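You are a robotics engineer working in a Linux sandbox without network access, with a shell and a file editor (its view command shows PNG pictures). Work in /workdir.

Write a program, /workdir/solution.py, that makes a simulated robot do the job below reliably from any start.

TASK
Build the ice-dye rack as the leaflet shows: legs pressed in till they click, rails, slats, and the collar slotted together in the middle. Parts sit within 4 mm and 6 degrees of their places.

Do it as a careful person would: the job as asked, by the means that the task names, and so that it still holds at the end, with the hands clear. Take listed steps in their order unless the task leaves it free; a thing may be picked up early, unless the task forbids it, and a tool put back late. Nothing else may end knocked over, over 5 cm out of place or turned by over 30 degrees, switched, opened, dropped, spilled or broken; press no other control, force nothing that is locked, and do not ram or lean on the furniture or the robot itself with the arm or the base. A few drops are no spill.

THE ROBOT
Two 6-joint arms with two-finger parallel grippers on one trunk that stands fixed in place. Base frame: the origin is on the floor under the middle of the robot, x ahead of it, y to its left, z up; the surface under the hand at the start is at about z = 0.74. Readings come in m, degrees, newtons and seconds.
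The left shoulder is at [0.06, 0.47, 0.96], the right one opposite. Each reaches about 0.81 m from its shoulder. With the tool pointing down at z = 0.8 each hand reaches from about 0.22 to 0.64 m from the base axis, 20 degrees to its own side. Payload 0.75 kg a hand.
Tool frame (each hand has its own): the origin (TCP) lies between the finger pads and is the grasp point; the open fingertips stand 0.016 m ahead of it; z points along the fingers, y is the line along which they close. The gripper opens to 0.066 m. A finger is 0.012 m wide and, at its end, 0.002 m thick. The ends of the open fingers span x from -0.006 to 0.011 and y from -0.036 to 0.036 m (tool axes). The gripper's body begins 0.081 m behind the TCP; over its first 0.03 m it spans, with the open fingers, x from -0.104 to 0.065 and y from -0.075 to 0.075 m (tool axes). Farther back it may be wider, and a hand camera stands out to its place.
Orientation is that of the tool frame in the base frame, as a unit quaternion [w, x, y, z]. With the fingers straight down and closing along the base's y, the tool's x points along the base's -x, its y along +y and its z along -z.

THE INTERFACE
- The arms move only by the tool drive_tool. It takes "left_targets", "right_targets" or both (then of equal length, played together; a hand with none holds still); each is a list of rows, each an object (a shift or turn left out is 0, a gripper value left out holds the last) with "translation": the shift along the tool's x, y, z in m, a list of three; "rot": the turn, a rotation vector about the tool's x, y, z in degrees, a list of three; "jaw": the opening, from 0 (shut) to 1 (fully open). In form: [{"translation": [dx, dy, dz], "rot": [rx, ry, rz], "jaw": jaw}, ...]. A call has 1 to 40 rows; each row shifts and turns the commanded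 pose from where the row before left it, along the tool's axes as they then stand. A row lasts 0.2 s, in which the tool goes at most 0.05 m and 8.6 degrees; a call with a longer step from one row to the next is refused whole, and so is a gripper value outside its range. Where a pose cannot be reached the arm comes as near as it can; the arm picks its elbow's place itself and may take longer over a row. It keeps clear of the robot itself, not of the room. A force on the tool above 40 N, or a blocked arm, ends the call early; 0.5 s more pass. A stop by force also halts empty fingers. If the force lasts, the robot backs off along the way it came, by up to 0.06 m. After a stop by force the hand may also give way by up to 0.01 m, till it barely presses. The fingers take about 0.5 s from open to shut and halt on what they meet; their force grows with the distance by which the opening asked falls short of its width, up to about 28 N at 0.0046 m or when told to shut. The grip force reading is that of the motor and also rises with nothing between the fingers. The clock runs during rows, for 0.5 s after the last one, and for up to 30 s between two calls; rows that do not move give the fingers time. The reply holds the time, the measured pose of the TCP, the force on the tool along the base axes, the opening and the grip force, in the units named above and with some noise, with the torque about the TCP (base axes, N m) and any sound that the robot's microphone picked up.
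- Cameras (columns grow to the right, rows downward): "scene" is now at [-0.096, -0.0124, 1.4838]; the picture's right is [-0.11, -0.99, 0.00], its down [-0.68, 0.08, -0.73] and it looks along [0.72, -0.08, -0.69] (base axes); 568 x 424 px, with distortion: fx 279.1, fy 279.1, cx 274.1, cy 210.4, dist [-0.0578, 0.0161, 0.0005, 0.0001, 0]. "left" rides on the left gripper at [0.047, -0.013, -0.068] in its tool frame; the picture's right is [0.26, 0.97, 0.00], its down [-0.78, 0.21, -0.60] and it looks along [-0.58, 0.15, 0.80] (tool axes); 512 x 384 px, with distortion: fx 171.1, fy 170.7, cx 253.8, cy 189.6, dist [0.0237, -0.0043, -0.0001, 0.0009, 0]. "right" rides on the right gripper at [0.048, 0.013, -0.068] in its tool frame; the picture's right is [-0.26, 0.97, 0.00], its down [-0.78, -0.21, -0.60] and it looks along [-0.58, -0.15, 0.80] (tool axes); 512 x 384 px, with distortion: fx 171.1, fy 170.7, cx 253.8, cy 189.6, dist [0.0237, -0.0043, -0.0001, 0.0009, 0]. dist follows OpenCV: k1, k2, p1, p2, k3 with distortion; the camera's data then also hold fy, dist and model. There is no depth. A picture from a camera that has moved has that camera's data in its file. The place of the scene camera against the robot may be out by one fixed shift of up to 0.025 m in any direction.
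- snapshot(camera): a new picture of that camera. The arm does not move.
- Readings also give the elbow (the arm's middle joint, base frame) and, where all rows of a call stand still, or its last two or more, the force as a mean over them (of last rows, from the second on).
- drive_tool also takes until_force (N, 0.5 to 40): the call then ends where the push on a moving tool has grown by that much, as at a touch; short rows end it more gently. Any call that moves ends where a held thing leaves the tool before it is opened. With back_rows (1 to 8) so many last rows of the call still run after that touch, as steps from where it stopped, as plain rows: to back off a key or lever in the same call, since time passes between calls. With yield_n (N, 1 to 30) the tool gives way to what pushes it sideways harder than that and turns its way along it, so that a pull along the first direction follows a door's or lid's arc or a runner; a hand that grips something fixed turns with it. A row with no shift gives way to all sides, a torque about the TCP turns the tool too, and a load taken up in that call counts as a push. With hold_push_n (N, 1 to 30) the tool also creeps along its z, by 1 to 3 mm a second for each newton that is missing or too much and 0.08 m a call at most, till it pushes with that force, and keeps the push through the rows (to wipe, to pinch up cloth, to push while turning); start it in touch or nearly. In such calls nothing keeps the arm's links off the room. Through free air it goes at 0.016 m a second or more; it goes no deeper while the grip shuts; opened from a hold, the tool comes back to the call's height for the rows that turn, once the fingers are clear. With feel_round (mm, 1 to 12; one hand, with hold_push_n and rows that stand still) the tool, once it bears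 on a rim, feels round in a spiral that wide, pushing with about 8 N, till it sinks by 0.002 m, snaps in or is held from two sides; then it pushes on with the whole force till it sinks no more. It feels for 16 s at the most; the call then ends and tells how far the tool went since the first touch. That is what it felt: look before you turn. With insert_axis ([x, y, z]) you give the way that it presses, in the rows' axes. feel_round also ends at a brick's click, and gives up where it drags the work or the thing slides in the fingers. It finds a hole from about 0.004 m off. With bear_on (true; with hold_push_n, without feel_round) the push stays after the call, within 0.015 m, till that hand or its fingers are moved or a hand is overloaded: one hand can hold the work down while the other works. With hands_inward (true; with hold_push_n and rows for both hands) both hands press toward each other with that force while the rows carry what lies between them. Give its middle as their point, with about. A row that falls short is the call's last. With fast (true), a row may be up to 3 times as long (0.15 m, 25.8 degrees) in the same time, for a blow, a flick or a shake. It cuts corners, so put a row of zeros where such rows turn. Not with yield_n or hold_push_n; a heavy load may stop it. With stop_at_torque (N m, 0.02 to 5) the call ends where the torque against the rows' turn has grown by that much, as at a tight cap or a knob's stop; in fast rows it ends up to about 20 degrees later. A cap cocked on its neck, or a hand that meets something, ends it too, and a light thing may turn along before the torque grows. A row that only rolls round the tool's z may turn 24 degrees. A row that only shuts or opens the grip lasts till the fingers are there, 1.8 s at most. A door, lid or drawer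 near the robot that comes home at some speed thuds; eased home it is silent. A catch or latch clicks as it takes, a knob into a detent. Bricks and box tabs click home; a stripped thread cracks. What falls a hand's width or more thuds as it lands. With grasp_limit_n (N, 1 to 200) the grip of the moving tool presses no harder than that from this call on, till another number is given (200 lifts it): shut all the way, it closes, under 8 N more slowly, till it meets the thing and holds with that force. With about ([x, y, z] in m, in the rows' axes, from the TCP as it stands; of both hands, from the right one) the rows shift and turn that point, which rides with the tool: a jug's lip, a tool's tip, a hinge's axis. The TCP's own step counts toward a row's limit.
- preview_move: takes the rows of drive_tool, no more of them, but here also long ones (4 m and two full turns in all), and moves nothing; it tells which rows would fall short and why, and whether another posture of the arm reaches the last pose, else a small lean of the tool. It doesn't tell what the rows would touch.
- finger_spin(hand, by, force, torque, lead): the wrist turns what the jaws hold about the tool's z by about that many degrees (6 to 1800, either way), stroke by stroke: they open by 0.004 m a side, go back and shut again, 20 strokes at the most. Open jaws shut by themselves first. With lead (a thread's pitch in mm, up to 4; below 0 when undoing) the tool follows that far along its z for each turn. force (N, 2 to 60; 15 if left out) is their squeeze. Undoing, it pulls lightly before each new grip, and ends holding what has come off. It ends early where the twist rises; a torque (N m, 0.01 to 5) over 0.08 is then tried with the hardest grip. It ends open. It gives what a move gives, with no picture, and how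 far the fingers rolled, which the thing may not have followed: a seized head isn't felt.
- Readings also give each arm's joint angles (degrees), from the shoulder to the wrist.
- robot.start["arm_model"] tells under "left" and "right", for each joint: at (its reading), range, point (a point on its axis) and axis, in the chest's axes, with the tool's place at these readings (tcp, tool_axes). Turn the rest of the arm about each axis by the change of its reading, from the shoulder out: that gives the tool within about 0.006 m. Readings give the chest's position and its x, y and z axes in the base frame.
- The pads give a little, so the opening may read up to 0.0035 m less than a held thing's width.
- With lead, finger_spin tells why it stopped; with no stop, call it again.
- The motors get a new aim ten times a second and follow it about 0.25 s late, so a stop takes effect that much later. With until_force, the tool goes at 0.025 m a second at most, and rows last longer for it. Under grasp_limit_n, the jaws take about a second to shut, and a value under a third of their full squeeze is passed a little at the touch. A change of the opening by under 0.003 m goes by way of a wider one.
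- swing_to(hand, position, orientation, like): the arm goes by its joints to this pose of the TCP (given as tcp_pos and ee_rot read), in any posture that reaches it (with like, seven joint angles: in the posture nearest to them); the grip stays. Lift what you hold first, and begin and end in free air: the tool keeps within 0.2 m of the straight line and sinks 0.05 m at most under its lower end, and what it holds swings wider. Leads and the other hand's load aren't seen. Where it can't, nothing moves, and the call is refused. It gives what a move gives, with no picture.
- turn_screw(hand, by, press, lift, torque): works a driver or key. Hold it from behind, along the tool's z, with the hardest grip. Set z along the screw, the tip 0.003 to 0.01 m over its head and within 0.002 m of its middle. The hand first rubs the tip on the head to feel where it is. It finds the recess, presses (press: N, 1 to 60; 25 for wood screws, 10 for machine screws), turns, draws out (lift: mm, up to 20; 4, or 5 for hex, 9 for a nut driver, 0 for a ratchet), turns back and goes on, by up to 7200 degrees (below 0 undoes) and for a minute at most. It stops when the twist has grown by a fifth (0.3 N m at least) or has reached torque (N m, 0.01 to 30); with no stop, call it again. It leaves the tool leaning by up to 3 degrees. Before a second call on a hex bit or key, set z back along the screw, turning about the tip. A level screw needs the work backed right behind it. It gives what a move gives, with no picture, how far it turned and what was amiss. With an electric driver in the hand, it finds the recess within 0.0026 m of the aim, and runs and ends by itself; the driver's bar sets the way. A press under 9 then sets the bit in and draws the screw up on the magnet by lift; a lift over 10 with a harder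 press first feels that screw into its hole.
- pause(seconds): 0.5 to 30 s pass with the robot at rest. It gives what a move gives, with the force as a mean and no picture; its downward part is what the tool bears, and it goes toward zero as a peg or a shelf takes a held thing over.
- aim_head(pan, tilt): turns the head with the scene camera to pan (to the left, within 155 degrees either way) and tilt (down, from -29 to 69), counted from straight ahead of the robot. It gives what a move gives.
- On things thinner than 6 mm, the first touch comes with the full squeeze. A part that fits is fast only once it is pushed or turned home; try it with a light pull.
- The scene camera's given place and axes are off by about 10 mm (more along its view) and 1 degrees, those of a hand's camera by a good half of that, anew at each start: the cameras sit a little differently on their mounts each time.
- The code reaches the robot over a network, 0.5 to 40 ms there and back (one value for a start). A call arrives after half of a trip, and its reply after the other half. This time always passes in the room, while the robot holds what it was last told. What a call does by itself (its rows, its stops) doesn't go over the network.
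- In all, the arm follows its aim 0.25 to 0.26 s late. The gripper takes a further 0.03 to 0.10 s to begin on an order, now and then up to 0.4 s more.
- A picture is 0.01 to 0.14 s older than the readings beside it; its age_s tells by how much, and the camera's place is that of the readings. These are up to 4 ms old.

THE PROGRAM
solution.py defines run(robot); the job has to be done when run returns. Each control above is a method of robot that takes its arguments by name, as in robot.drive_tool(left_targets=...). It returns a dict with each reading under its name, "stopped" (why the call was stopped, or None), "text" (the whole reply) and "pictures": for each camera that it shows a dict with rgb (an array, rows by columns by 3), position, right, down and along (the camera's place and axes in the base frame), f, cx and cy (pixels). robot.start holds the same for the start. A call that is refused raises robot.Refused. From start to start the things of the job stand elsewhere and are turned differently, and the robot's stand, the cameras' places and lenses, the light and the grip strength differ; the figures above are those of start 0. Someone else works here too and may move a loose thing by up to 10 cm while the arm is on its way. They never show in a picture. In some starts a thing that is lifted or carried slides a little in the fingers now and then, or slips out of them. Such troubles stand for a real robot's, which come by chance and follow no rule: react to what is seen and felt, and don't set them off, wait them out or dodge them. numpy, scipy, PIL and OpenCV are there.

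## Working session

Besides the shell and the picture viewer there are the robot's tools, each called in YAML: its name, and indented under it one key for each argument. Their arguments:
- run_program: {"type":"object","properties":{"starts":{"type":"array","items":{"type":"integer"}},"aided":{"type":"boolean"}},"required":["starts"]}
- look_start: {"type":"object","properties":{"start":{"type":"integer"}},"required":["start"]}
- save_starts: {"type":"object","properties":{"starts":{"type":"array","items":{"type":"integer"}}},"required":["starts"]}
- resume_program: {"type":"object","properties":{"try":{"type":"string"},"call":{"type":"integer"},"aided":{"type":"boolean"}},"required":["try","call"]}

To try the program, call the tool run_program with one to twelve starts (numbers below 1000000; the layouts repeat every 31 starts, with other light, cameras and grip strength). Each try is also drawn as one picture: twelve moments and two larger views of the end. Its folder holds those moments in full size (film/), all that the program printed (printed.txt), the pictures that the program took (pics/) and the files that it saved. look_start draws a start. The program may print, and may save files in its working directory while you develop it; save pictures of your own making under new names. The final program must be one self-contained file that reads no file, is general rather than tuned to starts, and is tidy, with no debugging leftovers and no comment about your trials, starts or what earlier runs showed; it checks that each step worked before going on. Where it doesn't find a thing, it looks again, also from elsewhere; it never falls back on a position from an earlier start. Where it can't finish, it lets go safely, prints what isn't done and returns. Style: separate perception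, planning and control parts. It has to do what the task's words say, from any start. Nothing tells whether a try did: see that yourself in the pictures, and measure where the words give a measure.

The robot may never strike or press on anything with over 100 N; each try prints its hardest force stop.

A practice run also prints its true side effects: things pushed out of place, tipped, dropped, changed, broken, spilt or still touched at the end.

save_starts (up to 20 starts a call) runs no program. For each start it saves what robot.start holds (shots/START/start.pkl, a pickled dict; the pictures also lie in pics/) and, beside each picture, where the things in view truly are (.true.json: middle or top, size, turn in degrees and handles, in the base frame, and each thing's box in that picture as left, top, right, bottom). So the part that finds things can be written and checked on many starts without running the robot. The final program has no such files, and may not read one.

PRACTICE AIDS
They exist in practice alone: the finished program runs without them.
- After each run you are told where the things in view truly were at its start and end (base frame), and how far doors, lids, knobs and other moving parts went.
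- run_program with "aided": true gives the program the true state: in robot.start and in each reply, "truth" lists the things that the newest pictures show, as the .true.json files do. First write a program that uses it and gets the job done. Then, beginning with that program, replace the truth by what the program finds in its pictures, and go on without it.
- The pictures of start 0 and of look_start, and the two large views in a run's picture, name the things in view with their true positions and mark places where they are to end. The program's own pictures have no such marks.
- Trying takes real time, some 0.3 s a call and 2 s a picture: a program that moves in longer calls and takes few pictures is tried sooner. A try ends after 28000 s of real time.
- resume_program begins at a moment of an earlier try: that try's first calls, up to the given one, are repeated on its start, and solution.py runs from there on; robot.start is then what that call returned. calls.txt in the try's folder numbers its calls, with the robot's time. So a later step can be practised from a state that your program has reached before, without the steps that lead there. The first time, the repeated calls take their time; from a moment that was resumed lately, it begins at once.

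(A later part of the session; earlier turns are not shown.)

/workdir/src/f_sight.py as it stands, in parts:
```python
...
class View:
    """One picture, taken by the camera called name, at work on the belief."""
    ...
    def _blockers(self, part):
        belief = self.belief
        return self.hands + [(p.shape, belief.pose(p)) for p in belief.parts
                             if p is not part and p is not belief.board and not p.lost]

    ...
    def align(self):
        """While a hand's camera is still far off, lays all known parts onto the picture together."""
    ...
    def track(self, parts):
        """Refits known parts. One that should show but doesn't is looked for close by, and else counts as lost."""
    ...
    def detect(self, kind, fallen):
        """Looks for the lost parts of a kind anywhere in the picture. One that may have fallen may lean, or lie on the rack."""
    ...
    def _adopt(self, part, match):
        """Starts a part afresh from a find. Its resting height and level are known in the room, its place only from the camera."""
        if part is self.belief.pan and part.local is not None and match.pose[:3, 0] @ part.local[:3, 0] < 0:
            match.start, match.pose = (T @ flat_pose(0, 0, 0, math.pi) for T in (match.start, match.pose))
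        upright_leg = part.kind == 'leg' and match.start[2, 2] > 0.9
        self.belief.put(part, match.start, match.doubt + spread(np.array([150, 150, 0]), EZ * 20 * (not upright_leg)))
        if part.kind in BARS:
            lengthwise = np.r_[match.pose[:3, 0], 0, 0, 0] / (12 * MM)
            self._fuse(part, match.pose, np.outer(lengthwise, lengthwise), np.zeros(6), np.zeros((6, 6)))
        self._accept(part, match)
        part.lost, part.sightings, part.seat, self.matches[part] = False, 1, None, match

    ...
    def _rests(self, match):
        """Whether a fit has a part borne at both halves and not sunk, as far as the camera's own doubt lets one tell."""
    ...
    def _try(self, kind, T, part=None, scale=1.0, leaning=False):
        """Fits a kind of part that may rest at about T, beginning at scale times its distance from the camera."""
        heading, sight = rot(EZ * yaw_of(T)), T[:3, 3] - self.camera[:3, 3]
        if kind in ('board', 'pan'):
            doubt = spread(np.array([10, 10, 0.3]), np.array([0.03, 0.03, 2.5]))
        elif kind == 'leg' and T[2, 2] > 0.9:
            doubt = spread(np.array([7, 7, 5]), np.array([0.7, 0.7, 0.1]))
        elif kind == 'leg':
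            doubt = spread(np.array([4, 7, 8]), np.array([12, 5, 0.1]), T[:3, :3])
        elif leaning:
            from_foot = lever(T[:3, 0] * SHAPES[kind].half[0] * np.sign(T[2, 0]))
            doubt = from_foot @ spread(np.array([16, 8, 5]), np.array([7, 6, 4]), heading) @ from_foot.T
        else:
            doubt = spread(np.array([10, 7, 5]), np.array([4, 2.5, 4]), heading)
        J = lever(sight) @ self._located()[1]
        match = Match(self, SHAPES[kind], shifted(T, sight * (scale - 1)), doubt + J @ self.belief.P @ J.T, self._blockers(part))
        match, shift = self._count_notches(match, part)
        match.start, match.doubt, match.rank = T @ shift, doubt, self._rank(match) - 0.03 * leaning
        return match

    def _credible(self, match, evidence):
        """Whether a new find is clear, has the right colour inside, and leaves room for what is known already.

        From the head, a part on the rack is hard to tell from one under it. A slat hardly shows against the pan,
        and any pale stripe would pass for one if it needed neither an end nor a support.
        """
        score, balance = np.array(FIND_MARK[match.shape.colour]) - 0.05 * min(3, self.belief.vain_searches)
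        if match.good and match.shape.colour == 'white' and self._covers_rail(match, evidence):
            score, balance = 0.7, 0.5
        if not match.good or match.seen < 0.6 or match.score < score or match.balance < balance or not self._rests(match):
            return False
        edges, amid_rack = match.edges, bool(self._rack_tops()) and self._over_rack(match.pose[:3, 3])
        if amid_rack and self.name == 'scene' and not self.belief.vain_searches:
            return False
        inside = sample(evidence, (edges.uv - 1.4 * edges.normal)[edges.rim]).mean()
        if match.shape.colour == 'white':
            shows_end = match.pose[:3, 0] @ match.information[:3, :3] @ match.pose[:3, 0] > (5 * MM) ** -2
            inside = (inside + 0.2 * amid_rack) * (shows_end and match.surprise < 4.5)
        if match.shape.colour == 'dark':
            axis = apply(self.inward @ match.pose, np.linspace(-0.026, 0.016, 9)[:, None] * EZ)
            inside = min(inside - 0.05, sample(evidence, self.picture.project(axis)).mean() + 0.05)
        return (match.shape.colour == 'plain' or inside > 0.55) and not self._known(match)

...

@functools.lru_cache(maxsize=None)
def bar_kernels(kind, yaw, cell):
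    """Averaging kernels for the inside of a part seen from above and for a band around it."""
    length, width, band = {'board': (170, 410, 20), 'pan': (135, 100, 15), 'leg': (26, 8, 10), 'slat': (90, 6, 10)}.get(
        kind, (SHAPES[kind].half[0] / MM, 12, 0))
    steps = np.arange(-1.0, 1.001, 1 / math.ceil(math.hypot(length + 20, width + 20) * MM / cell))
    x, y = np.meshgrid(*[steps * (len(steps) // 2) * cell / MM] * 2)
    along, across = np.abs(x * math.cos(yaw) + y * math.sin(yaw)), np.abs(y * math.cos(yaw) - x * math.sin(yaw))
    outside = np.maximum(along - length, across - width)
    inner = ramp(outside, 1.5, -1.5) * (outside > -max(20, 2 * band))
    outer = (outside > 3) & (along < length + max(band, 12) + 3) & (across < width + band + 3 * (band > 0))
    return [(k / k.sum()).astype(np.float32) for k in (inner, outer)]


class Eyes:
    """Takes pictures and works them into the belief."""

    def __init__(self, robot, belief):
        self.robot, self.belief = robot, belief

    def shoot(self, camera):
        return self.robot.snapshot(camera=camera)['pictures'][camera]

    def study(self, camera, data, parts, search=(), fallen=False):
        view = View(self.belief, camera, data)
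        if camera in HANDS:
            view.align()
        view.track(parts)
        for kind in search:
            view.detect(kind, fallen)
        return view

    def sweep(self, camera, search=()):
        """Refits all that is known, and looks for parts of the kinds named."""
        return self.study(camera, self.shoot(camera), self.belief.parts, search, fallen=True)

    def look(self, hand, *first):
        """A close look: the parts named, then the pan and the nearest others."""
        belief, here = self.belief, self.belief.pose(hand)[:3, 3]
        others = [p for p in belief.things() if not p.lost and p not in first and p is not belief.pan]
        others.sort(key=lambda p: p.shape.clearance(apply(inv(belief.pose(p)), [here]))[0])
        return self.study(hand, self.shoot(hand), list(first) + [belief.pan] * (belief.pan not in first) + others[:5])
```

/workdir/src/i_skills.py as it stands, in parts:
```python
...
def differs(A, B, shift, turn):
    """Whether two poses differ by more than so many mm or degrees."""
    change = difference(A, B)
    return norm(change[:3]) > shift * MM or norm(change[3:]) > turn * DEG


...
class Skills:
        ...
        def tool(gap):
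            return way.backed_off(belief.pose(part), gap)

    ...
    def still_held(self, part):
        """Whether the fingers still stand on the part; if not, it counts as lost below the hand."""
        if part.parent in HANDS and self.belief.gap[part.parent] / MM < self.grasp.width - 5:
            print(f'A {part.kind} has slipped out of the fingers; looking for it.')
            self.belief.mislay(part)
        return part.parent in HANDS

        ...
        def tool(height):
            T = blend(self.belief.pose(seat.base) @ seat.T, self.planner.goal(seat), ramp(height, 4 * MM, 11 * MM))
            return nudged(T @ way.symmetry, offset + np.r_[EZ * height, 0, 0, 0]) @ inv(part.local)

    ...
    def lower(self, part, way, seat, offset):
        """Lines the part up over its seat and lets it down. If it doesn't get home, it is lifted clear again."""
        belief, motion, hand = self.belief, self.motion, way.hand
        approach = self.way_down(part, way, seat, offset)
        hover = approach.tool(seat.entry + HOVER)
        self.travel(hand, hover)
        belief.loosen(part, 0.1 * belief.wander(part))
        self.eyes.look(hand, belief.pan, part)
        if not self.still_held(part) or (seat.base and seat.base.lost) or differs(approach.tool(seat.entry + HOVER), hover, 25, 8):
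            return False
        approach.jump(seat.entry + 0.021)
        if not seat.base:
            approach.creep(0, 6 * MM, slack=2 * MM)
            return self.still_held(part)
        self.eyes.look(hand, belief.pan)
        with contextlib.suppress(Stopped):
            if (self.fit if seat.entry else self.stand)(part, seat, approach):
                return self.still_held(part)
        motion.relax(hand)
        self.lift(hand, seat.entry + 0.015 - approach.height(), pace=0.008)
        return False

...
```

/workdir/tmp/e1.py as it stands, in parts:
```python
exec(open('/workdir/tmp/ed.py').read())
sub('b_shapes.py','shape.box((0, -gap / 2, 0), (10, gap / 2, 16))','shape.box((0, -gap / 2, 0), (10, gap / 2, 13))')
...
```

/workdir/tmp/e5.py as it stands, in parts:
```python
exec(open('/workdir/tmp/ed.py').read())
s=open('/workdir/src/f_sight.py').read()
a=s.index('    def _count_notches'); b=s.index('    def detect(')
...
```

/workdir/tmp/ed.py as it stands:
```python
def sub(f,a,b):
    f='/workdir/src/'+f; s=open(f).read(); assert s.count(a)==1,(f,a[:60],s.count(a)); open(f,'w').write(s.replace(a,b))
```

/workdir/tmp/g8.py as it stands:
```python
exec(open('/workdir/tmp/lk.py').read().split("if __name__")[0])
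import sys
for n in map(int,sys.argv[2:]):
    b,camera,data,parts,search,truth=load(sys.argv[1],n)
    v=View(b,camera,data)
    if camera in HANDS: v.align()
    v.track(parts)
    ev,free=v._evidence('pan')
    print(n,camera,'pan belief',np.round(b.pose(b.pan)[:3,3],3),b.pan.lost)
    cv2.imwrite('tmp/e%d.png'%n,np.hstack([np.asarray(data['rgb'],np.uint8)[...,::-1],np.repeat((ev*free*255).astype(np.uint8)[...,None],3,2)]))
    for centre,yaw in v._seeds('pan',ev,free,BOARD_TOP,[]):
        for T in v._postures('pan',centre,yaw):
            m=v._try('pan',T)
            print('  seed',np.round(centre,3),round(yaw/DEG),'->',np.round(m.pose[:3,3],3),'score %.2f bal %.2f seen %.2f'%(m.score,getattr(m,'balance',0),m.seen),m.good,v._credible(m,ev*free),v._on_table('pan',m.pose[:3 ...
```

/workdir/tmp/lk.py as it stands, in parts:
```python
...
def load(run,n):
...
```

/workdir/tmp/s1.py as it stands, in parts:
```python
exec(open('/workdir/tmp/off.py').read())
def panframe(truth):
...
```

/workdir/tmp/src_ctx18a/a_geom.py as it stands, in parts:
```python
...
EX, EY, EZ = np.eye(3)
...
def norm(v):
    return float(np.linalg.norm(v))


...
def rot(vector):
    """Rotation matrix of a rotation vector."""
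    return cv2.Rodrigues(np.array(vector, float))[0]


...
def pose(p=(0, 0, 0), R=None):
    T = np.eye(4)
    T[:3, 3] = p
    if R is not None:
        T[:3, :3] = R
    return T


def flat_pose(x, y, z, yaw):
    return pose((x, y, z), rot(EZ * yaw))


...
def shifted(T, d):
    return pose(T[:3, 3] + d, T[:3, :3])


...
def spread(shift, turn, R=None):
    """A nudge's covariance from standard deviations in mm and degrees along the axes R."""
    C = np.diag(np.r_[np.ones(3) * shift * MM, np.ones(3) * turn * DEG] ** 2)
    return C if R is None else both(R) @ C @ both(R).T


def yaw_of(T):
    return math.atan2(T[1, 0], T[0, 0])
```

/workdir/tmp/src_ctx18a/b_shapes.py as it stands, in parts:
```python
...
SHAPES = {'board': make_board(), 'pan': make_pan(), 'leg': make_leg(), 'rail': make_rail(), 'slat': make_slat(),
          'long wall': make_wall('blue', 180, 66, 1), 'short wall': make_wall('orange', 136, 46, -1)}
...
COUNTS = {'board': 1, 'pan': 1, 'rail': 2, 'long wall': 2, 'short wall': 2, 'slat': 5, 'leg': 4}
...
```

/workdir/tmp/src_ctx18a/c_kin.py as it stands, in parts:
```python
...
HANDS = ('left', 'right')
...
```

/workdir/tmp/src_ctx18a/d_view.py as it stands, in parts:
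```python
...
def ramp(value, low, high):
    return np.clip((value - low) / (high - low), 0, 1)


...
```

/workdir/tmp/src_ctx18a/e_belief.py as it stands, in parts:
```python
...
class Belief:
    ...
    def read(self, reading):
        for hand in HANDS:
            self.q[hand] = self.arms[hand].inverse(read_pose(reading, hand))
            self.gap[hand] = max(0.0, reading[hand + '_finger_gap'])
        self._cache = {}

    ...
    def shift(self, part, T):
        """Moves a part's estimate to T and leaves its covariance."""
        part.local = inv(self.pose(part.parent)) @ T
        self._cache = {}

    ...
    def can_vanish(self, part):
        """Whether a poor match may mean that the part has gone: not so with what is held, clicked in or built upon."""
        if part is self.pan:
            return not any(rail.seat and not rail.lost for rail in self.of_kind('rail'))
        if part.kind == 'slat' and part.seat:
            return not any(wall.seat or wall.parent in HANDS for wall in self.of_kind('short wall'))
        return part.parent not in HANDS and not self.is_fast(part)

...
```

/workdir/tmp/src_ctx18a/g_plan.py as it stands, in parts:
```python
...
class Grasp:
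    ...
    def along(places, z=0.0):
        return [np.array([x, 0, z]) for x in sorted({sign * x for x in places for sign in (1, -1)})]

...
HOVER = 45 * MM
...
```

```bash
cd /workdir && python3 -c "
import cv2,numpy as np
a=[cv2.imread('tmp/e%d.png'%n) for n in (59,60)]
a=[cv2.resize(x,(1024,384)) for x in a]
cv2.imwrite('tmp/a.png',np.vstack(a))"; sed -n '/class Picture/,/def project/p' src/d_view.py; grep -n "def make_pan" -A22 src/b_shapes.py; grep -n "def best_overlay" -A32 src/d_view.py
```

```text
class Picture:
    """A camera picture with its lens, and maps of how well each pixel matches the parts' colours."""

    def __init__(self, data):
        self.rgb = np.asarray(data['rgb'], np.float32)
        self.height, self.width = self.rgb.shape[:2]
        self.focal = np.array([data['f'], data.get('fy', data['f'])])
        self.centre = np.array([data['cx'], data['cy']])
        self.dist = np.array(data.get('dist', np.zeros(5)), float)
        self.given = camera_pose(data)
        self.smooth = cv2.GaussianBlur(self.rgb, (0, 0), 0.6)
        self.light = cv2.GaussianBlur((self.rgb / 255) ** GAMMA, (0, 0), 0.6)
        self.maps, self.slopes = self._colour_maps(), {}

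    def _colour_maps(self):
        logs = np.log(self.smooth + 10)
        coarse = logs[::4, ::4].reshape(-1, 3)
        tint = coarse - coarse[:, 1:2]
        plain = (coarse[:, 1] > math.log(70)) & (coarse.max(1) < math.log(255)) & (np.abs(tint).max(1) < 0.6)
        plain &= (tint[:, 0] > -0.1) & (tint[:, 2] < 0.1)
        if plain.sum() > 200:
            warmth = tint[:, 0] - tint[:, 2]
            logs = logs - np.median(tint[plain & (warmth <= np.percentile(warmth[plain], 45))], 0).astype(np.float32)
        r, g, b = np.moveaxis(logs, 2, 0)
        self.level, self.warmth = np.ascontiguousarray((r + g + b) / 3), r - b
        tinted = np.maximum(np.maximum(r, g), b) - np.minimum(np.minimum(r, g), b)
        self.neutral = ramp(tinted, 0.42, 0.2)
        return {'green': ramp(g - np.maximum(r, b), 0.08, 0.3) * ramp(b - r, 0.42, 0.25),
                'blue': ramp(b - np.maximum(r, g), 0.1, 0.4),
                'orange': ramp(r - g, 0.2, 0.45) * ramp(r - b, 0.4, 0.7),
                'grey': ramp(tinted, 0.24, 0.1)}

    def project(self, points):
203:def make_pan():
204-    shape = Shape('plain', (270, 200, 24), grain=5.0)
205-    top, floor, rim, wall, corner, outer, inner = 10.4, -9.0, 12.0, 2.4, 16.0, 13.4, 9.3
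206-    for x, y in itertools.product((-105, 105), (-68, 68)):
207-        shape.tube(x, y, floor, outer, top, outer)
208-        shape.circle((x, y, top), outer, (0, 1, inner - outer, 0), (1, 0, 0, floor - top))
209-        shape.circle((x, y, top), inner, (0, 1, outer - inner, 0), (-1, 0, 0, floor - top))
210-    for out, reach, run, span in rectangle_sides(134.7, 99.8):
211-        a, b = out * reach - run * (span - corner), out * reach + run * (span - corner)
212-        drop = EZ * (-12 - rim)
213-        shape.line(a + EZ * rim, b + EZ * rim, EZ, out, -out * wall, drop, weight=0.3)
214-        shape.line(a + EZ * rim - out * wall, b + EZ * rim - out * wall, EZ, -out, out * wall, drop, weight=0.3)
215-        shape.box(a - run * corner * 0.7 - EZ * 12, b + run * corner * 0.7 - out * wall + EZ * rim)
216-    shape.box((-131, -96, -12), (131, 96, floor))
217-    return shape.finish()
218-
219-
220-def rectangle_sides(hx, hy):
221-    return (EX, hx, EY, hy), (-EX, hx, EY, hy), (EY, hy, EX, hx), (-EY, hy, EX, hx)
222-
223-
224-def make_board():
225-    """The work board; z = 0 is its top."""
205:def best_overlay(edge_sets, motions, root, rng, trials=1500):
206-    """The likeliest displacement (a draw from root @ normal) that lays the silhouettes onto the picture's edges."""
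207-    total = sum(e.rim.sum() for e in edge_sets)
208-    picks = [np.flatnonzero(e.rim)[::max(1, round(min(total / 260, e.rim.sum() / 25)))] for e in edge_sets]
209-    modes = [m[p] @ root for m, p in zip(motions, picks)]
210-    stacked = np.concatenate(modes).reshape(-1, root.shape[1])
211-    if len(stacked) < 16:
212-        return np.zeros(len(root))
213-    _, size, basis = np.linalg.svd(stacked / math.sqrt(len(stacked) / 2), full_matrices=False)
214-    if size[0] < 0.8:
215-        return np.zeros(len(root))
216-    modes = [(m @ basis.T).astype(np.float32) for m in modes]
217-    parts = [e.subset(p) for e, p in zip(edge_sets, picks)]
218-    worth = sum(e.weight.clip(0, 1).sum() for e in parts)
219-    draws = rng.normal(size=(int(trials * min(1, size[0] * size[1] / 30 + 0.15)), len(size))) * 1.3
220-    draws[:, 3:] *= 0.3
221-    draws[0] = 0
222-    for blur, spread in ((3.0, 2.0), (2.0, 1.2), (1.2, 0.6), (1.0, 0.3), (0.8, 0)):
223-        score = -0.004 * (draws ** 2).sum(1)
224-        for e, m in zip(parts, modes):
225-            uv = e.uv.astype(np.float32) + (draws.astype(np.float32) @ m.reshape(-1, len(size)).T).reshape(len(draws), -1, 2)
226-            score += e.agreement(uv, blur) @ e.weight.clip(0, 1) / worth
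227-        best = draws[np.argsort(-score)[:int(4 + 10 * spread)]]
228-        noise = rng.normal(size=(300 // len(best), len(best), len(size))) * np.minimum(spread / (size + 1e-9), 0.6)
229-        noise[0] = 0
230-        draws = (best + noise).reshape(-1, len(size))
231-    return root @ basis.T @ best[0]
```

View /workdir/tmp/a.png

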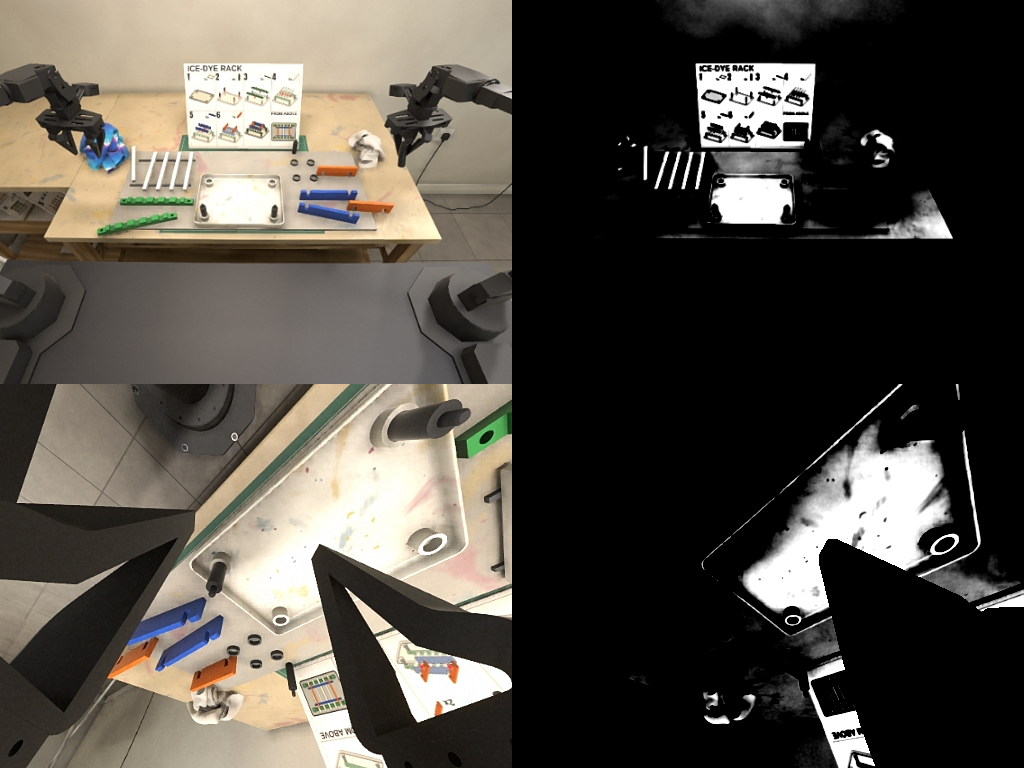

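```bash
cd /workdir && cat tmp/off.py | head -20; ls -d runs/*/looks | wc -l; cat > tmp/g9.py <<'EOF'
# pan re-finding benchmark
exec(open('/workdir/tmp/lk.py').read().split("if __name__")[0])
import sys,glob,time,re
cases=[]
for d in sorted(glob.glob('/workdir/runs/0[45]*/debug.txt')):
    run=d.split('/')[-2]
    L=[int(m.group(1)) for m in re.finditer(r'look (\d+) scene',open(d).read())]
    cases+=[(run,n) for n in L if n>1][:2]
print(len(cases))
for run,n in cases: print(run,n,end='; ')
EOF
python3 tmp/g9.py
```

```text
import os; os.environ['OMP_NUM_THREADS']=os.environ['OPENBLAS_NUM_THREADS']='1'
import resource; resource.setrlimit(resource.RLIMIT_DATA,(1400<<20,1400<<20))
import sys,pickle,json,time,glob
for f in sorted(glob.glob('/workdir/src/[a-w]_*.py')): exec(compile(open(f).read(),f,'exec'))
np.set_printoptions(precision=2,suppress=True,linewidth=200)
KIND={'drip pan':'pan','notched rail':'rail','rack slat':'slat','rack leg':'leg','long collar wall':'long wall','short collar wall':'short wall'}
def draw(pic,items,flip=True,scale=2,box=None,gamma=1.0):
    im=cv2.resize((255*(pic.rgb/255)**gamma).astype(np.uint8)[:,:,::-1],None,fx=scale,fy=scale,interpolation=cv2.INTER_CUBIC).copy()
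    for uv,col in items:
        for u in uv: cv2.circle(im,(int(round((u[0]+0.5)*scale*16-8)),int(round((u[1]+0.5)*scale*16-8))),10,col,-1,cv2.LINE_AA,4)
    if box: im=im[box[1]*scale:box[3]*scale,box[0]*scale:box[2]*scale]
    return im[::-1,::-1].copy() if flip else im
def grid(ims,cols,out='/workdir/tmp/a.png'):
    ims=list(ims); h=max(i.shape[0] for i in ims); w=max(i.shape[1] for i in ims)
    ims=[np.pad(i,((0,h-i.shape[0]),(0,w-i.shape[1]),(0,0))) for i in ims]
    while len(ims)%cols: ims.append(ims[0]*0)
    cv2.imwrite(out,np.vstack([np.hstack(ims[i:i+cols]) for i in range(0,len(ims),cols)]))
def overlay(v,scale=2,box=None,gamma=1.0):
    it=[]
    for p in v.belief.parts:
144
13
044_start1091 12; 045_start1091 12; 046_start1122 12; 046_start1137 8; 046_start1141 52; 046_start1141 68; 047_start1137 8; 048_start1137 8; 049_start1130 8; 049_start1137 8; 049_start1137 153; 055_start1269 59; 055_start1270 28; 
```

```bash
cd /workdir && cat > tmp/g9.py <<'EOF'
# pan re-finding benchmark: g9.py HALF
exec(open('/workdir/tmp/lk.py').read().split("if __name__")[0])
import sys,glob,time,re
if os.environ.get('PATCH'): exec(open(os.environ['PATCH']).read())
cases=[]; layouts={}
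for d in sorted(glob.glob('/workdir/runs/0[345]*/debug.txt')):
    run=d.split('/')[-2]; txt=open(d).read()
    L=[int(m.group(1)) for m in re.finditer(r'look (\d+) scene',txt)]
    if run>'035': cases+=[(run,n,n) for n in L if n>1 and run!='055_start1269' and run!='055_start1270'][:1]
    if os.path.exists(f'/workdir/runs/{run}/looks/008.pkl') and L and L[0]==1: layouts[int(run.split('start')[1])%31]=(run,1,8)
    H=[int(m.group(1)) for m in re.finditer(r'look (\d+) (?:left|right) bo0\S* d\[.*?\] \[.*?\] pa1:0\.[789]\d/0\.[6789]',txt)]
    if run>'044': cases+=[(run,n,n) for n in H if n>7][:1]
cases+=list(layouts.values())+[('055_start1269',59,46),('055_start1269',60,46),('055_start1269',61,46),('055_start1269',62,46)]
half=int(sys.argv[1]); res=collections.defaultdict(list); t0=time.time()
for i,(run,n,ref) in list(enumerate(cases))[half::2]:
    try:
        b,camera,data,parts,search,truth=load(run,n); good=load(run,ref)[0]
    except Exception as e: continue
    if good.pan.lost or good.pan.local is None: continue
    if n==1: good.q,good.gap=b.q,b.gap; good._cache={}; b=good
    T=good.pose(good.pan).copy(); rng=np.random.default_rng(i); a=rng.uniform(0,6.28)
    if run!='055_start1269' or n==1: b.shift(b.pan,shifted(T,np.array([math.cos(a),math.sin(a),0])*rng.uniform(0.04,0.1)))
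    b.pan.lost=True
    v=View(b,camera,data)
    if camera in HANDS: v.align()
    v.track(parts); v.detect('pan',True)
    err=norm((b.pose(b.pan)-T)[:2,3])*1000
    r='lost' if b.pan.lost else 'ok' if err<8 else 'WRONG'
    res[camera=='scene'].append(r)
    if r!='ok': print(run,n,camera,r,round(err),sum(bool(p.seat) for p in b.parts))
print({k:collections.Counter(v) for k,v in res.items()},round(time.time()-t0))
EOF
(python3 tmp/g9.py 0 > tmp/g9a.txt 2>&1 & python3 tmp/g9.py 1 > tmp/g9b.txt 2>&1; wait); cat tmp/g9a.txt tmp/g9b.txt
```

```text
035_start730 62 scene lost 56 4
036_start756 45 scene lost 71 5
036_start764 83 scene lost 60 10
037_start764 108 scene lost 99 10
037_start779 150 scene lost 52 10
046_start1122 9 right lost 68 0
046_start1136 32 right lost 52 4
050_start1130 28 right lost 66 4
055_start1269 59 scene lost 85 2
055_start1269 61 left lost 85 2
{True: Counter({'ok': 21, 'lost': 6}), False: Counter({'ok': 9, 'lost': 4})} 20
036_start744 63 scene lost 97 8
036_start753 65 scene lost 54 6
036_start760 81 scene lost 88 10
036_start770 58 scene lost 94 5
037_start771 76 scene lost 57 8
044_start1091 9 right lost 89 0
045_start1091 9 right lost 50 0
046_start1141 52 scene lost 40 5
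047_start1137 33 right lost 44 4
047_start1145 61 left lost 74 4
049_start1130 9 right lost 72 0
055_start1269 60 left lost 85 2
055_start1269 62 left lost 85 2
{True: Counter({'ok': 20, 'lost': 6}), False: Counter({'lost': 7, 'ok': 7})} 21
```

```bash
cd /workdir && cat > tmp/pa1.py <<'EOF'
src=open('/workdir/src/f_sight.py').read()
V=os.environ['V']
if 'a' in V:
    src=src.replace("doubt = spread(np.array([10, 10, 0.3]), np.array([0.03, 0.03, 2.5]))","doubt = spread(np.array([10, 10, 0.3]), np.array([0.03, 0.03, 2.5])) if kind=='board' else spread(np.array([20, 20, 0.3]), np.array([0.03, 0.03, 4]))")
if 'b' in V:
    src=src.replace("(outside > -max(20, 2 * band))","(outside > -(200 if kind=='pan' else max(20, 2 * band)))")
if 'c' in V:
    src=src.replace("if p is not part and p is not belief.board and not p.lost]","if p is not part and p is not belief.board and not p.lost and not (p.parent is belief.pan and belief.pan.lost)]")
if 'd' in V:
    src=src.replace("'pan': (135, 100, 15)","'pan': (125, 90, 20)")
exec(src)
EOF
for V in a b c abc; do echo "== $V"; (V=$V PATCH=tmp/pa1.py python3 tmp/g9.py 0 > tmp/g9a.txt 2>&1 & V=$V PATCH=tmp/pa1.py python3 tmp/g9.py 1 > tmp/g9b.txt 2>&1; wait); cat tmp/g9a.txt tmp/g9b.txt | grep "True:\|WRONG"; done; cat tmp/g9a.txt tmp/g9b.txt
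```

```text
== a
{True: Counter({'ok': 20, 'lost': 7}), False: Counter({'ok': 10, 'lost': 3})} 21
{True: Counter({'ok': 20, 'lost': 6}), False: Counter({'ok': 8, 'lost': 6})} 21
== b
{True: Counter({'ok': 22, 'lost': 5}), False: Counter({'ok': 10, 'lost': 3})} 19
{True: Counter({'ok': 20, 'lost': 6}), False: Counter({'ok': 11, 'lost': 3})} 19
== c
{True: Counter({'ok': 21, 'lost': 6}), False: Counter({'ok': 7, 'lost': 6})} 21
{True: Counter({'ok': 20, 'lost': 6}), False: Counter({'lost': 8, 'ok': 6})} 21
== abc
{True: Counter({'ok': 22, 'lost': 5}), False: Counter({'ok': 12, 'lost': 1})} 19
{True: Counter({'ok': 20, 'lost': 6}), False: Counter({'ok': 11, 'lost': 3})} 20
035_start730 62 scene lost 56 4
036_start756 45 scene lost 71 5
036_start764 83 scene lost 60 10
037_start764 108 scene lost 99 10
037_start779 150 scene lost 53 10
055_start1269 61 left lost 85 2
{True: Counter({'ok': 22, 'lost': 5}), False: Counter({'ok': 12, 'lost': 1})} 19
036_start744 63 scene lost 97 8
036_start753 65 scene lost 54 6
036_start760 81 scene lost 88 10
036_start770 58 scene lost 94 5
037_start771 76 scene lost 57 8
044_start1091 9 right lost 89 0
045_start1091 9 right lost 50 0
046_start1141 52 scene lost 40 5
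055_start1269 62 left lost 85 2
{True: Counter({'ok': 20, 'lost': 6}), False: Counter({'ok': 11, 'lost': 3})} 20
```

```bash
cd /workdir && cat >> tmp/pa1.py <<'EOF'
if 'e' in V:
    src=src.replace("if amid_rack and self.name == 'scene' and not self.belief.vain_searches:","if amid_rack and self.name == 'scene' and match.shape is not self.belief.pan.shape and not self.belief.vain_searches:")
    exec(src)
EOF
for V in abe abce; do echo "== $V"; (V=$V PATCH=tmp/pa1.py python3 tmp/g9.py 0 > tmp/g9a.txt 2>&1 & V=$V PATCH=tmp/pa1.py python3 tmp/g9.py 1 > tmp/g9b.txt 2>&1; wait); cat tmp/g9a.txt tmp/g9b.txt; done
cat > tmp/g10.py <<'EOF'
# first detection of the pan in every run's first look
exec(open('/workdir/tmp/lk.py').read().split("if __name__")[0])
import sys,glob,time,re
if os.environ.get('PATCH'): exec(open(os.environ['PATCH']).read())
runs=[d.split('/')[-3] for d in sorted(glob.glob('/workdir/runs/0[345]*/looks/008.pkl'))][-90:]
res=collections.Counter(); t0=time.time()
for run in runs[int(sys.argv[1])::2]:
    try:
        b,camera,data,parts,search,truth=load(run,1); good=load(run,8)[0]
    except Exception: continue
    if 'pan' not in search or good.pan.local is None: continue
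    v=View(b,camera,data); v.detect('board',True); v.detect('pan',True)
    err=0 if b.pan.lost else norm((b.pose(b.pan)-good.pose(good.pan))[:2,3])*1000
    r='lost' if b.pan.lost else 'ok' if err<35 else 'WRONG'; res[r]+=1
    if r!='ok': print(run,r,round(err))
print(res,round(time.time()-t0))
EOF
for V in x ab; do echo "== first look $V"; (V=$V PATCH=tmp/pa1.py python3 tmp/g10.py 0 > tmp/g9a.txt 2>&1 & V=$V PATCH=tmp/pa1.py python3 tmp/g10.py 1 > tmp/g9b.txt 2>&1; wait); cat tmp/g9a.txt tmp/g9b.txt; done
```

```text
== abe
035_start730 62 scene lost 56 4
036_start756 45 scene WRONG 22 5
036_start764 83 scene lost 60 10
037_start764 108 scene lost 99 10
037_start779 150 scene lost 52 10
055_start1269 61 left lost 85 2
{True: Counter({'ok': 22, 'lost': 4, 'WRONG': 1}), False: Counter({'ok': 12, 'lost': 1})} 20
036_start744 63 scene lost 97 8
036_start753 65 scene lost 54 6
036_start760 81 scene lost 88 10
036_start770 58 scene lost 94 5
037_start771 76 scene lost 57 8
044_start1091 9 right lost 89 0
045_start1091 9 right lost 50 0
046_start1141 52 scene lost 40 5
055_start1269 62 left lost 85 2
{True: Counter({'ok': 20, 'lost': 6}), False: Counter({'ok': 11, 'lost': 3})} 21
== abce
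035_start730 62 scene lost 56 4
036_start756 45 scene lost 71 5
036_start764 83 scene lost 60 10
037_start764 108 scene lost 99 10
037_start779 150 scene lost 53 10
055_start1269 61 left lost 85 2
{True: Counter({'ok': 22, 'lost': 5}), False: Counter({'ok': 12, 'lost': 1})} 19
036_start744 63 scene lost 97 8
036_start753 65 scene lost 54 6
036_start760 81 scene lost 88 10
036_start770 58 scene lost 94 5
037_start771 76 scene lost 57 8
044_start1091 9 right lost 89 0
045_start1091 9 right lost 50 0
046_start1141 52 scene lost 40 5
055_start1269 62 left lost 85 2
{True: Counter({'ok': 20, 'lost': 6}), False: Counter({'ok': 11, 'lost': 3})} 19
== first look x
Counter({'ok': 39}) 28
Counter({'ok': 38}) 27
== first look ab
Counter({'ok': 39}) 27
Counter({'ok': 38}) 26
```

```bash
cd /workdir && cat >> tmp/pa1.py <<'EOF'
if 'f' in V:
    src=src.replace("doubt + J @ self.belief.P @ J.T, self._blockers(part))","doubt + J @ self.belief.P @ J.T, self._blockers(part) if kind!='pan' or self.belief.pan.local is None else self._pb(T))")
    exec(src)
    def _pb(self,T):
        b=self.belief
        if T[:3,0]@b.pan.local[:3,0]<0: T=T@flat_pose(0,0,0,math.pi)
        return self.hands+[(p.shape,T@p.local if p.parent is b.pan else b.pose(p)) for p in b.parts[2:] if p.parent is b.pan or not p.lost]
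if 'g' in V:
    src=src.replace("match.seen < 0.6 or match.score < score","match.seen < (0.35 if match.shape is self.belief.pan.shape and self.belief.pan.local is not None else 0.6) or match.score < score")
    exec(src)
if 'f' in V: View._pb=_pb
EOF
for V in abef abefg; do echo "== $V"; (V=$V PATCH=tmp/pa1.py python3 tmp/g9.py 0 > tmp/g9a.txt 2>&1 & V=$V PATCH=tmp/pa1.py python3 tmp/g9.py 1 > tmp/g9b.txt 2>&1; wait); cat tmp/g9a.txt tmp/g9b.txt; done; sed -i "s/ev,free=v._evidence('pan')/ev,free=v._evidence('pan')/" tmp/g8.py
```

```text
== abef
035_start730 62 scene lost 56 4
036_start764 83 scene lost 60 10
037_start764 108 scene lost 99 10
046_start1136 32 right lost 52 4
055_start1269 61 left lost 85 2
{True: Counter({'ok': 24, 'lost': 3}), False: Counter({'ok': 11, 'lost': 2})} 20
036_start744 63 scene lost 97 8
036_start770 58 scene lost 94 5
037_start771 76 scene lost 57 8
044_start1091 9 right lost 89 0
045_start1091 9 right lost 50 0
046_start1141 52 scene lost 40 5
055_start1269 62 left lost 85 2
{True: Counter({'ok': 22, 'lost': 4}), False: Counter({'ok': 11, 'lost': 3})} 20
== abefg
035_start730 62 scene lost 56 4
036_start764 83 scene lost 60 10
037_start764 108 scene lost 99 10
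046_start1136 32 right lost 52 4
{True: Counter({'ok': 24, 'lost': 3}), False: Counter({'ok': 12, 'lost': 1})} 19
036_start744 63 scene lost 97 8
036_start770 58 scene lost 94 5
037_start771 76 scene lost 57 8
046_start1141 52 scene lost 40 5
055_start1269 62 left lost 85 2
{True: Counter({'ok': 22, 'lost': 4}), False: Counter({'ok': 13, 'lost': 1})} 21
```

```bash
cd /workdir && cat > tmp/g11.py <<'EOF'
import glob,re,collections
low=collections.Counter(); other=collections.Counter(); ex=[]
for d in sorted(glob.glob('runs/0[345]*/debug.txt')):
    if d<'runs/035' or '055_' in d: continue
    rails=False; inlower=0; kind=None
    for l in open(d):
        if 'ACCEPT? ra' in l: rails=True
        m=re.search(r'> lower (\w\w)\d+ .*seat\(([a-z ]+) (-?\d+) (-?\d+)\)',l)
        if m: inlower=1 if abs(int(m.group(3)))<110 else 0; kind=m.group(1); continue
        if '< lower' in l: inlower=0
        if ' look ' in l and 'scene' not in l:
            m=re.search(r'pa1:(-?[\d.]+)/([\d.]+)( LOST| bad)?',l)
            sc,se=(float(m.group(1)),float(m.group(2))) if m else (None,None)
            key='none' if not m else ('good' if not m.group(3) else 'fair' if sc>=0.375 else 'poor')+(' seen>=.2' if se>=0.2 else ' seen<.2')
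            if inlower: low[(rails,kind,inlower,key)]+=1; inlower+=1
            elif not rails: other[key]+=1
            if not rails and 'poor seen>=' in key: ex.append((d[5:-10],l.split()[3],sc,se,bool(inlower)))
for k in sorted(low): print(k,low[k])
print(other); print(ex)
EOF
python3 tmp/g11.py
```

```text
(False, 'le', 1, 'good seen<.2') 12
(False, 'le', 1, 'good seen>=.2') 226
(False, 'le', 2, 'good seen<.2') 14
(False, 'le', 2, 'good seen>=.2') 224
(False, 'ra', 1, 'good seen<.2') 2
(False, 'ra', 1, 'good seen>=.2') 63
(False, 'ra', 2, 'good seen<.2') 3
(False, 'ra', 2, 'good seen>=.2') 61
(False, 'ra', 3, 'good seen>=.2') 6
(False, 'ra', 4, 'good seen>=.2') 5
(False, 'ra', 4, 'none') 1
(False, 'ra', 5, 'good seen>=.2') 5
(False, 'ra', 5, 'none') 1
(False, 'ra', 6, 'good seen>=.2') 3
(False, 'ra', 7, 'good seen>=.2') 3
(False, 'ra', 8, 'good seen>=.2') 3
(True, 'lo', 1, 'fair seen<.2') 6
(True, 'lo', 1, 'good seen<.2') 58
(True, 'lo', 1, 'good seen>=.2') 37
(True, 'lo', 1, 'poor seen<.2') 1
(True, 'lo', 2, 'fair seen<.2') 7
(True, 'lo', 2, 'good seen<.2') 63
(True, 'lo', 2, 'good seen>=.2') 26
(True, 'lo', 2, 'none') 2
(True, 'lo', 2, 'poor seen<.2') 4
(True, 'lo', 3, 'good seen>=.2') 7
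(True, 'lo', 4, 'good seen<.2') 1
(True, 'lo', 4, 'good seen>=.2') 5
(True, 'lo', 4, 'none') 1
(True, 'lo', 5, 'fair seen<.2') 1
(True, 'lo', 5, 'good seen<.2') 1
(True, 'lo', 5, 'good seen>=.2') 4
(True, 'lo', 5, 'none') 1
(True, 'lo', 6, 'good seen<.2') 1
(True, 'lo', 6, 'good seen>=.2') 1
(True, 'lo', 7, 'good seen>=.2') 2
(True, 'lo', 8, 'good seen>=.2') 2
(True, 'lo', 9, 'good seen<.2') 1
(True, 'lo', 10, 'good seen<.2') 1
(True, 'lo', 11, 'good seen<.2') 1
(True, 'lo', 12, 'good seen>=.2') 1
(True, 'lo', 13, 'good seen>=.2') 1
(True, 'lo', 14, 'good seen>=.2') 1
(True, 'lo', 15, 'good seen>=.2') 1
(True, 'lo', 16, 'good seen>=.2') 1
(True, 'lo', 17, 'good seen<.2') 1
(True, 'lo', 18, 'good seen>=.2') 1
(True, 'lo', 19, 'good seen>=.2') 1
(True, 'lo', 20, 'good seen>=.2') 1
(True, 'lo', 21, 'good seen>=.2') 1
(True, 'lo', 22, 'good seen>=.2') 1
(True, 'lo', 23, 'good seen>=.2') 1
(True, 'lo', 24, 'good seen<.2') 1
(True, 'lo', 25, 'fair seen<.2') 1
(True, 'lo', 26, 'good seen<.2') 1
(True, 'lo', 27, 'good seen>=.2') 1
(True, 'lo', 28, 'good seen>=.2') 1
(True, 'lo', 29, 'good seen>=.2') 1
(True, 'lo', 30, 'good seen>=.2') 1
(True, 'lo', 31, 'good seen>=.2') 1
(True, 'lo', 32, 'none') 1
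(True, 'lo', 33, 'good seen>=.2') 1
(True, 'lo', 34, 'good seen>=.2') 1
(True, 'ra', 1, 'fair seen<.2') 2
(True, 'ra', 1, 'fair seen>=.2') 1
(True, 'ra', 1, 'good seen<.2') 17
(True, 'ra', 1, 'good seen>=.2') 55
(True, 'ra', 1, 'none') 2
(True, 'ra', 1, 'poor seen<.2') 1
(True, 'ra', 2, 'fair seen<.2') 1
(True, 'ra', 2, 'good seen<.2') 10
(True, 'ra', 2, 'good seen>=.2') 62
(True, 'ra', 2, 'none') 2
(True, 'ra', 2, 'poor seen<.2') 1
(True, 'ra', 3, 'good seen>=.2') 10
(True, 'ra', 4, 'good seen<.2') 2
(True, 'ra', 4, 'good seen>=.2') 7
(True, 'ra', 4, 'none') 1
(True, 'ra', 5, 'good seen<.2') 2
(True, 'ra', 5, 'good seen>=.2') 7
(True, 'ra', 5, 'none') 1
(True, 'ra', 6, 'good seen<.2') 1
(True, 'ra', 6, 'good seen>=.2') 1
(True, 'ra', 6, 'none') 1
(True, 'ra', 7, 'good seen>=.2') 2
(True, 'ra', 8, 'good seen>=.2') 2
(True, 'sh', 1, 'fair seen<.2') 5
(True, 'sh', 1, 'fair seen>=.2') 2
(True, 'sh', 1, 'good seen<.2') 28
(True, 'sh', 1, 'good seen>=.2') 52
(True, 'sh', 1, 'none') 4
(True, 'sh', 1, 'poor seen<.2') 5
(True, 'sh', 2, 'good seen<.2') 31
(True, 'sh', 2, 'good seen>=.2') 59
(True, 'sh', 2, 'none') 5
(True, 'sh', 2, 'poor seen<.2') 1
(True, 'sh', 3, 'good seen>=.2') 4
(True, 'sh', 4, 'good seen<.2') 1
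(True, 'sh', 4, 'good seen>=.2') 3
(True, 'sh', 5, 'good seen<.2') 2
(True, 'sh', 5, 'good seen>=.2') 2
(True, 'sh', 6, 'good seen>=.2') 2
(True, 'sh', 7, 'good seen>=.2') 2
(True, 'sh', 8, 'good seen>=.2') 2
(True, 'sh', 9, 'good seen>=.2') 1
(True, 'sh', 10, 'good seen>=.2') 1
(True, 'sh', 11, 'good seen>=.2') 1
(True, 'sh', 12, 'good seen>=.2') 1
(True, 'sh', 13, 'good seen>=.2') 1
(True, 'sh', 14, 'good seen>=.2') 1
(True, 'sh', 15, 'good seen>=.2') 1
(True, 'sh', 16, 'good seen>=.2') 1
(True, 'sh', 17, 'good seen>=.2') 1
(True, 'sh', 18, 'good seen<.2') 1
(True, 'sh', 19, 'good seen<.2') 1
(True, 'sh', 20, 'good seen>=.2') 1
(True, 'sh', 21, 'good seen>=.2') 1
(True, 'sh', 22, 'good seen>=.2') 1
(True, 'sh', 23, 'good seen>=.2') 1
(True, 'sh', 24, 'good seen>=.2') 1
(True, 'sh', 25, 'good seen>=.2') 1
(True, 'sh', 26, 'good seen>=.2') 1
(True, 'sh', 27, 'good seen>=.2') 1
(True, 'sh', 28, 'none') 1
(True, 'sh', 29, 'none') 1
(True, 'sh', 30, 'good seen>=.2') 1
(True, 'sh', 31, 'good seen>=.2') 1
(True, 'sh', 32, 'good seen>=.2') 1
(True, 'sh', 33, 'good seen<.2') 1
(True, 'sh', 34, 'none') 1
(True, 'sh', 35, 'good seen>=.2') 1
(True, 'sh', 36, 'good seen>=.2') 1
(True, 'sh', 37, 'good seen>=.2') 1
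(True, 'sh', 38, 'good seen>=.2') 1
(True, 'sh', 39, 'good seen>=.2') 1
(True, 'sh', 40, 'good seen>=.2') 1
(True, 'sh', 41, 'good seen>=.2') 1
(True, 'sl', 1, 'fair seen>=.2') 3
(True, 'sl', 1, 'good seen<.2') 12
(True, 'sl', 1, 'good seen>=.2') 301
(True, 'sl', 2, 'fair seen>=.2') 1
(True, 'sl', 2, 'good seen<.2') 20
(True, 'sl', 2, 'good seen>=.2') 294
(True, 'sl', 3, 'good seen>=.2') 18
(True, 'sl', 4, 'good seen>=.2') 17
(True, 'sl', 4, 'none') 1
(True, 'sl', 5, 'good seen<.2') 1
(True, 'sl', 5, 'good seen>=.2') 12
(True, 'sl', 5, 'none') 5
(True, 'sl', 6, 'good seen>=.2') 9
(True, 'sl', 6, 'none') 4
(True, 'sl', 7, 'good seen>=.2') 9
(True, 'sl', 7, 'none') 3
(True, 'sl', 8, 'good seen<.2') 1
(True, 'sl', 8, 'good seen>=.2') 7
(True, 'sl', 8, 'none') 1
(True, 'sl', 9, 'good seen>=.2') 7
(True, 'sl', 9, 'none') 1
(True, 'sl', 10, 'good seen<.2') 1
(True, 'sl', 10, 'good seen>=.2') 5
(True, 'sl', 10, 'none') 1
(True, 'sl', 11, 'good seen>=.2') 5
(True, 'sl', 11, 'none') 1
(True, 'sl', 12, 'good seen>=.2') 4
(True, 'sl', 12, 'none') 2
(True, 'sl', 13, 'good seen<.2') 1
(True, 'sl', 13, 'good seen>=.2') 3
(True, 'sl', 13, 'none') 1
(True, 'sl', 14, 'good seen>=.2') 3
(True, 'sl', 14, 'none') 2
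(True, 'sl', 15, 'good seen<.2') 1
(True, 'sl', 15, 'good seen>=.2') 2
(True, 'sl', 15, 'none') 1
(True, 'sl', 16, 'good seen>=.2') 3
(True, 'sl', 17, 'good seen>=.2') 2
(True, 'sl', 18, 'good seen<.2') 1
(True, 'sl', 18, 'none') 1
(True, 'sl', 19, 'good seen>=.2') 1
(True, 'sl', 19, 'none') 1
(True, 'sl', 20, 'good seen>=.2') 1
(True, 'sl', 21, 'good seen>=.2') 1
(True, 'sl', 22, 'good seen>=.2') 1
(True, 'sl', 23, 'good seen>=.2') 1
(True, 'sl', 24, 'good seen<.2') 1
(True, 'sl', 25, 'good seen>=.2') 1
(True, 'sl', 26, 'good seen>=.2') 1
(True, 'sl', 27, 'good seen>=.2') 1
(True, 'sl', 28, 'good seen>=.2') 1
(True, 'sl', 29, 'good seen>=.2') 1
(True, 'sl', 30, 'good seen>=.2') 1
(True, 'sl', 31, 'none') 1
(True, 'sl', 32, 'good seen>=.2') 1
(True, 'sl', 33, 'good seen>=.2') 1
(True, 'sl', 34, 'good seen>=.2') 1
(True, 'sl', 35, 'none') 1
(True, 'sl', 36, 'good seen>=.2') 1
(True, 'sl', 37, 'none') 1
(True, 'sl', 38, 'none') 1
(True, 'sl', 39, 'good seen>=.2') 1
(True, 'sl', 40, 'good seen>=.2') 1
(True, 'sl', 41, 'good seen>=.2') 1
(True, 'sl', 42, 'good seen>=.2') 1
(True, 'sl', 43, 'none') 1
(True, 'sl', 44, 'none') 1
(True, 'sl', 45, 'good seen>=.2') 1
(True, 'sl', 46, 'good seen>=.2') 1
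(True, 'sl', 47, 'good seen>=.2') 1
(True, 'sl', 48, 'good seen>=.2') 1
(True, 'sl', 49, 'good seen>=.2') 1
(True, 'sl', 50, 'good seen>=.2') 1
(True, 'sl', 51, 'good seen>=.2') 1
(True, 'sl', 52, 'good seen>=.2') 1
(True, 'sl', 53, 'none') 1
(True, 'sl', 54, 'good seen>=.2') 1
(True, 'sl', 55, 'good seen>=.2') 1
(True, 'sl', 56, 'good seen>=.2') 1
(True, 'sl', 57, 'none') 1
(True, 'sl', 58, 'good seen<.2') 1
(True, 'sl', 59, 'none') 1
(True, 'sl', 60, 'none') 1
(True, 'sl', 61, 'good seen>=.2') 1
(True, 'sl', 62, 'good seen>=.2') 1
(True, 'sl', 63, 'good seen>=.2') 1
(True, 'sl', 64, 'good seen>=.2') 1
(True, 'sl', 65, 'none') 1
(True, 'sl', 66, 'good seen>=.2') 1
(True, 'sl', 67, 'good seen>=.2') 1
(True, 'sl', 68, 'good seen>=.2') 1
(True, 'sl', 69, 'good seen>=.2') 1
(True, 'sl', 70, 'good seen>=.2') 1
(True, 'sl', 71, 'none') 1
(True, 'sl', 72, 'none') 1
(True, 'sl', 73, 'good seen>=.2') 1
(True, 'sl', 74, 'good seen>=.2') 1
Counter({'good seen>=.2': 1348, 'none': 399, 'good seen<.2': 95, 'fair seen<.2': 9, 'poor seen>=.2': 4, 'poor seen<.2': 3, 'fair seen>=.2': 2})
[('037_start764', '3', 0.27, 0.6, False), ('037_start790', '13', 0.09, 0.3, False), ('038_start826', '3', 0.35, 0.6, False), ('046_start1136', '3', 0.25, 0.7, False)]
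```

```bash
cd /workdir && python3 - <<'EOF'
exec(open('tmp/ed.py').read())
sub('f_sight.py','''        if part is self.belief.pan and part.local is not None and match.pose[:3, 0] @ part.local[:3, 0] < 0:
            match.start, match.pose = (T @ flat_pose(0, 0, 0, math.pi) for T in (match.start, match.pose))
''','')
sub('f_sight.py','''        heading, sight = rot(EZ * yaw_of(T)), T[:3, 3] - self.camera[:3, 3]
        if kind in ('board', 'pan'):
            doubt = spread(np.array([10, 10, 0.3]), np.array([0.03, 0.03, 2.5]))
''','''        heading, sight, blockers = rot(EZ * yaw_of(T)), T[:3, 3] - self.camera[:3, 3], self._blockers(part)
        if kind == 'board':
            doubt = spread(np.array([10, 10, 0.3]), np.array([0.03, 0.03, 2.5]))
        elif kind == 'pan':
            doubt = spread(np.array([20, 20, 0.3]), np.array([0.03, 0.03, 4]))
            T, blockers = self._moved_pan(T)
''')
sub('f_sight.py','''doubt + J @ self.belief.P @ J.T, self._blockers(part))
''','''doubt + J @ self.belief.P @ J.T, blockers)
''')
sub('f_sight.py','''    def _credible(self, match, evidence):
''','''    def _moved_pan(self, T):
        """The pan at T, turned least from how it stood, and what may hide it once its load has come along."""
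        belief, pan = self.belief, self.belief.pan
        if pan.local is not None and T[:3, 0] @ pan.local[:3, 0] < 0:
            T = T @ flat_pose(0, 0, 0, math.pi)
        return T, self.hands + [(p.shape, T @ p.local if p.parent is pan else belief.pose(p))
                                for p in belief.parts[2:] if p.parent is pan or not p.lost]

    def _credible(self, match, evidence):
''')
sub('f_sight.py','''        if not match.good or match.seen < 0.6 or match.score < score or match.balance < balance or not self._rests(match):
            return False
''','''        moved_pan = match.shape is SHAPES['pan'] and self.belief.pan.local is not None
        shown = match.seen > (0.35 if moved_pan else 0.6)
        if not match.good or not shown or match.score < score or match.balance < balance or not self._rests(match):
            return False
''')
sub('f_sight.py','''        if amid_rack and self.name == 'scene' and not self.belief.vain_searches:
''','''        if amid_rack and self.name == 'scene' and not moved_pan and not self.belief.vain_searches:
''')
sub('f_sight.py','''    inner = ramp(outside, 1.5, -1.5) * (outside > -max(20, 2 * band))
''','''    inner = ramp(outside, 1.5, -1.5) * (kind != 'board' or outside > -2 * band)
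''')
sub('i_skills.py','''        self.eyes.look(hand, belief.pan, part)
        if not self.still_held(part) or (seat.base and seat.base.lost) or differs(approach.tool(seat.entry + HOVER), hover, 25, 8):
''','''        match = self.eyes.look(hand, belief.pan, part).matches.get(belief.pan)
        if seat.base and belief.can_vanish(belief.pan) and not (match and match.passable):
            belief.pan.lost = True
        if not self.still_held(part) or (seat.base and belief.pan.lost) or differs(approach.tool(seat.entry + HOVER), hover, 25, 8):
''')
EOF
python3 - <<'EOF'
# kernels for the small parts must be as before
import re
exec(open('/workdir/tmp/off.py').read())
new=bar_kernels
src=open('/workdir/tmp/src_ctx18a/f_sight.py').read()
code=src[src.index('@functools.lru_cache(maxsize=None)\ndef bar_kernels'):src.index('class Eyes')]
exec(code)
for kind in COUNTS:
    c=0.005 if kind in('board','pan') else 0.003
    print(kind,[float(np.abs(a-b).max()) for a,b in zip(new(kind,0.5,c),bar_kernels(kind,0.5,c))])
EOF
(python3 tmp/g9.py 0 > tmp/g9a.txt 2>&1 & python3 tmp/g9.py 1 > tmp/g9b.txt 2>&1; wait); cat tmp/g9a.txt tmp/g9b.txt;  (python3 tmp/g10.py 0 > tmp/g9a.txt 2>&1 & python3 tmp/g10.py 1 > tmp/g9b.txt 2>&1; wait); cat tmp/g9a.txt tmp/g9b.txt
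```

```text
board [0.0, 0.0]
pan [0.0005539694102481008, 0.0]
rail [0.0, 0.0]
long wall [0.0, 0.0]
short wall [0.0, 0.0]
slat [0.0, 0.0]
leg [0.0, 0.0]
035_start730 62 scene lost 56 4
036_start764 83 scene lost 60 10
037_start764 108 scene lost 99 10
{True: Counter({'ok': 24, 'lost': 3}), False: Counter({'ok': 13})} 18
036_start744 63 scene lost 97 8
036_start770 58 scene lost 94 5
037_start771 76 scene lost 57 8
046_start1141 52 scene lost 40 5
055_start1269 62 left lost 85 2
{True: Counter({'ok': 22, 'lost': 4}), False: Counter({'ok': 13, 'lost': 1})} 19
Counter({'ok': 39}) 27
Counter({'ok': 38}) 27
```

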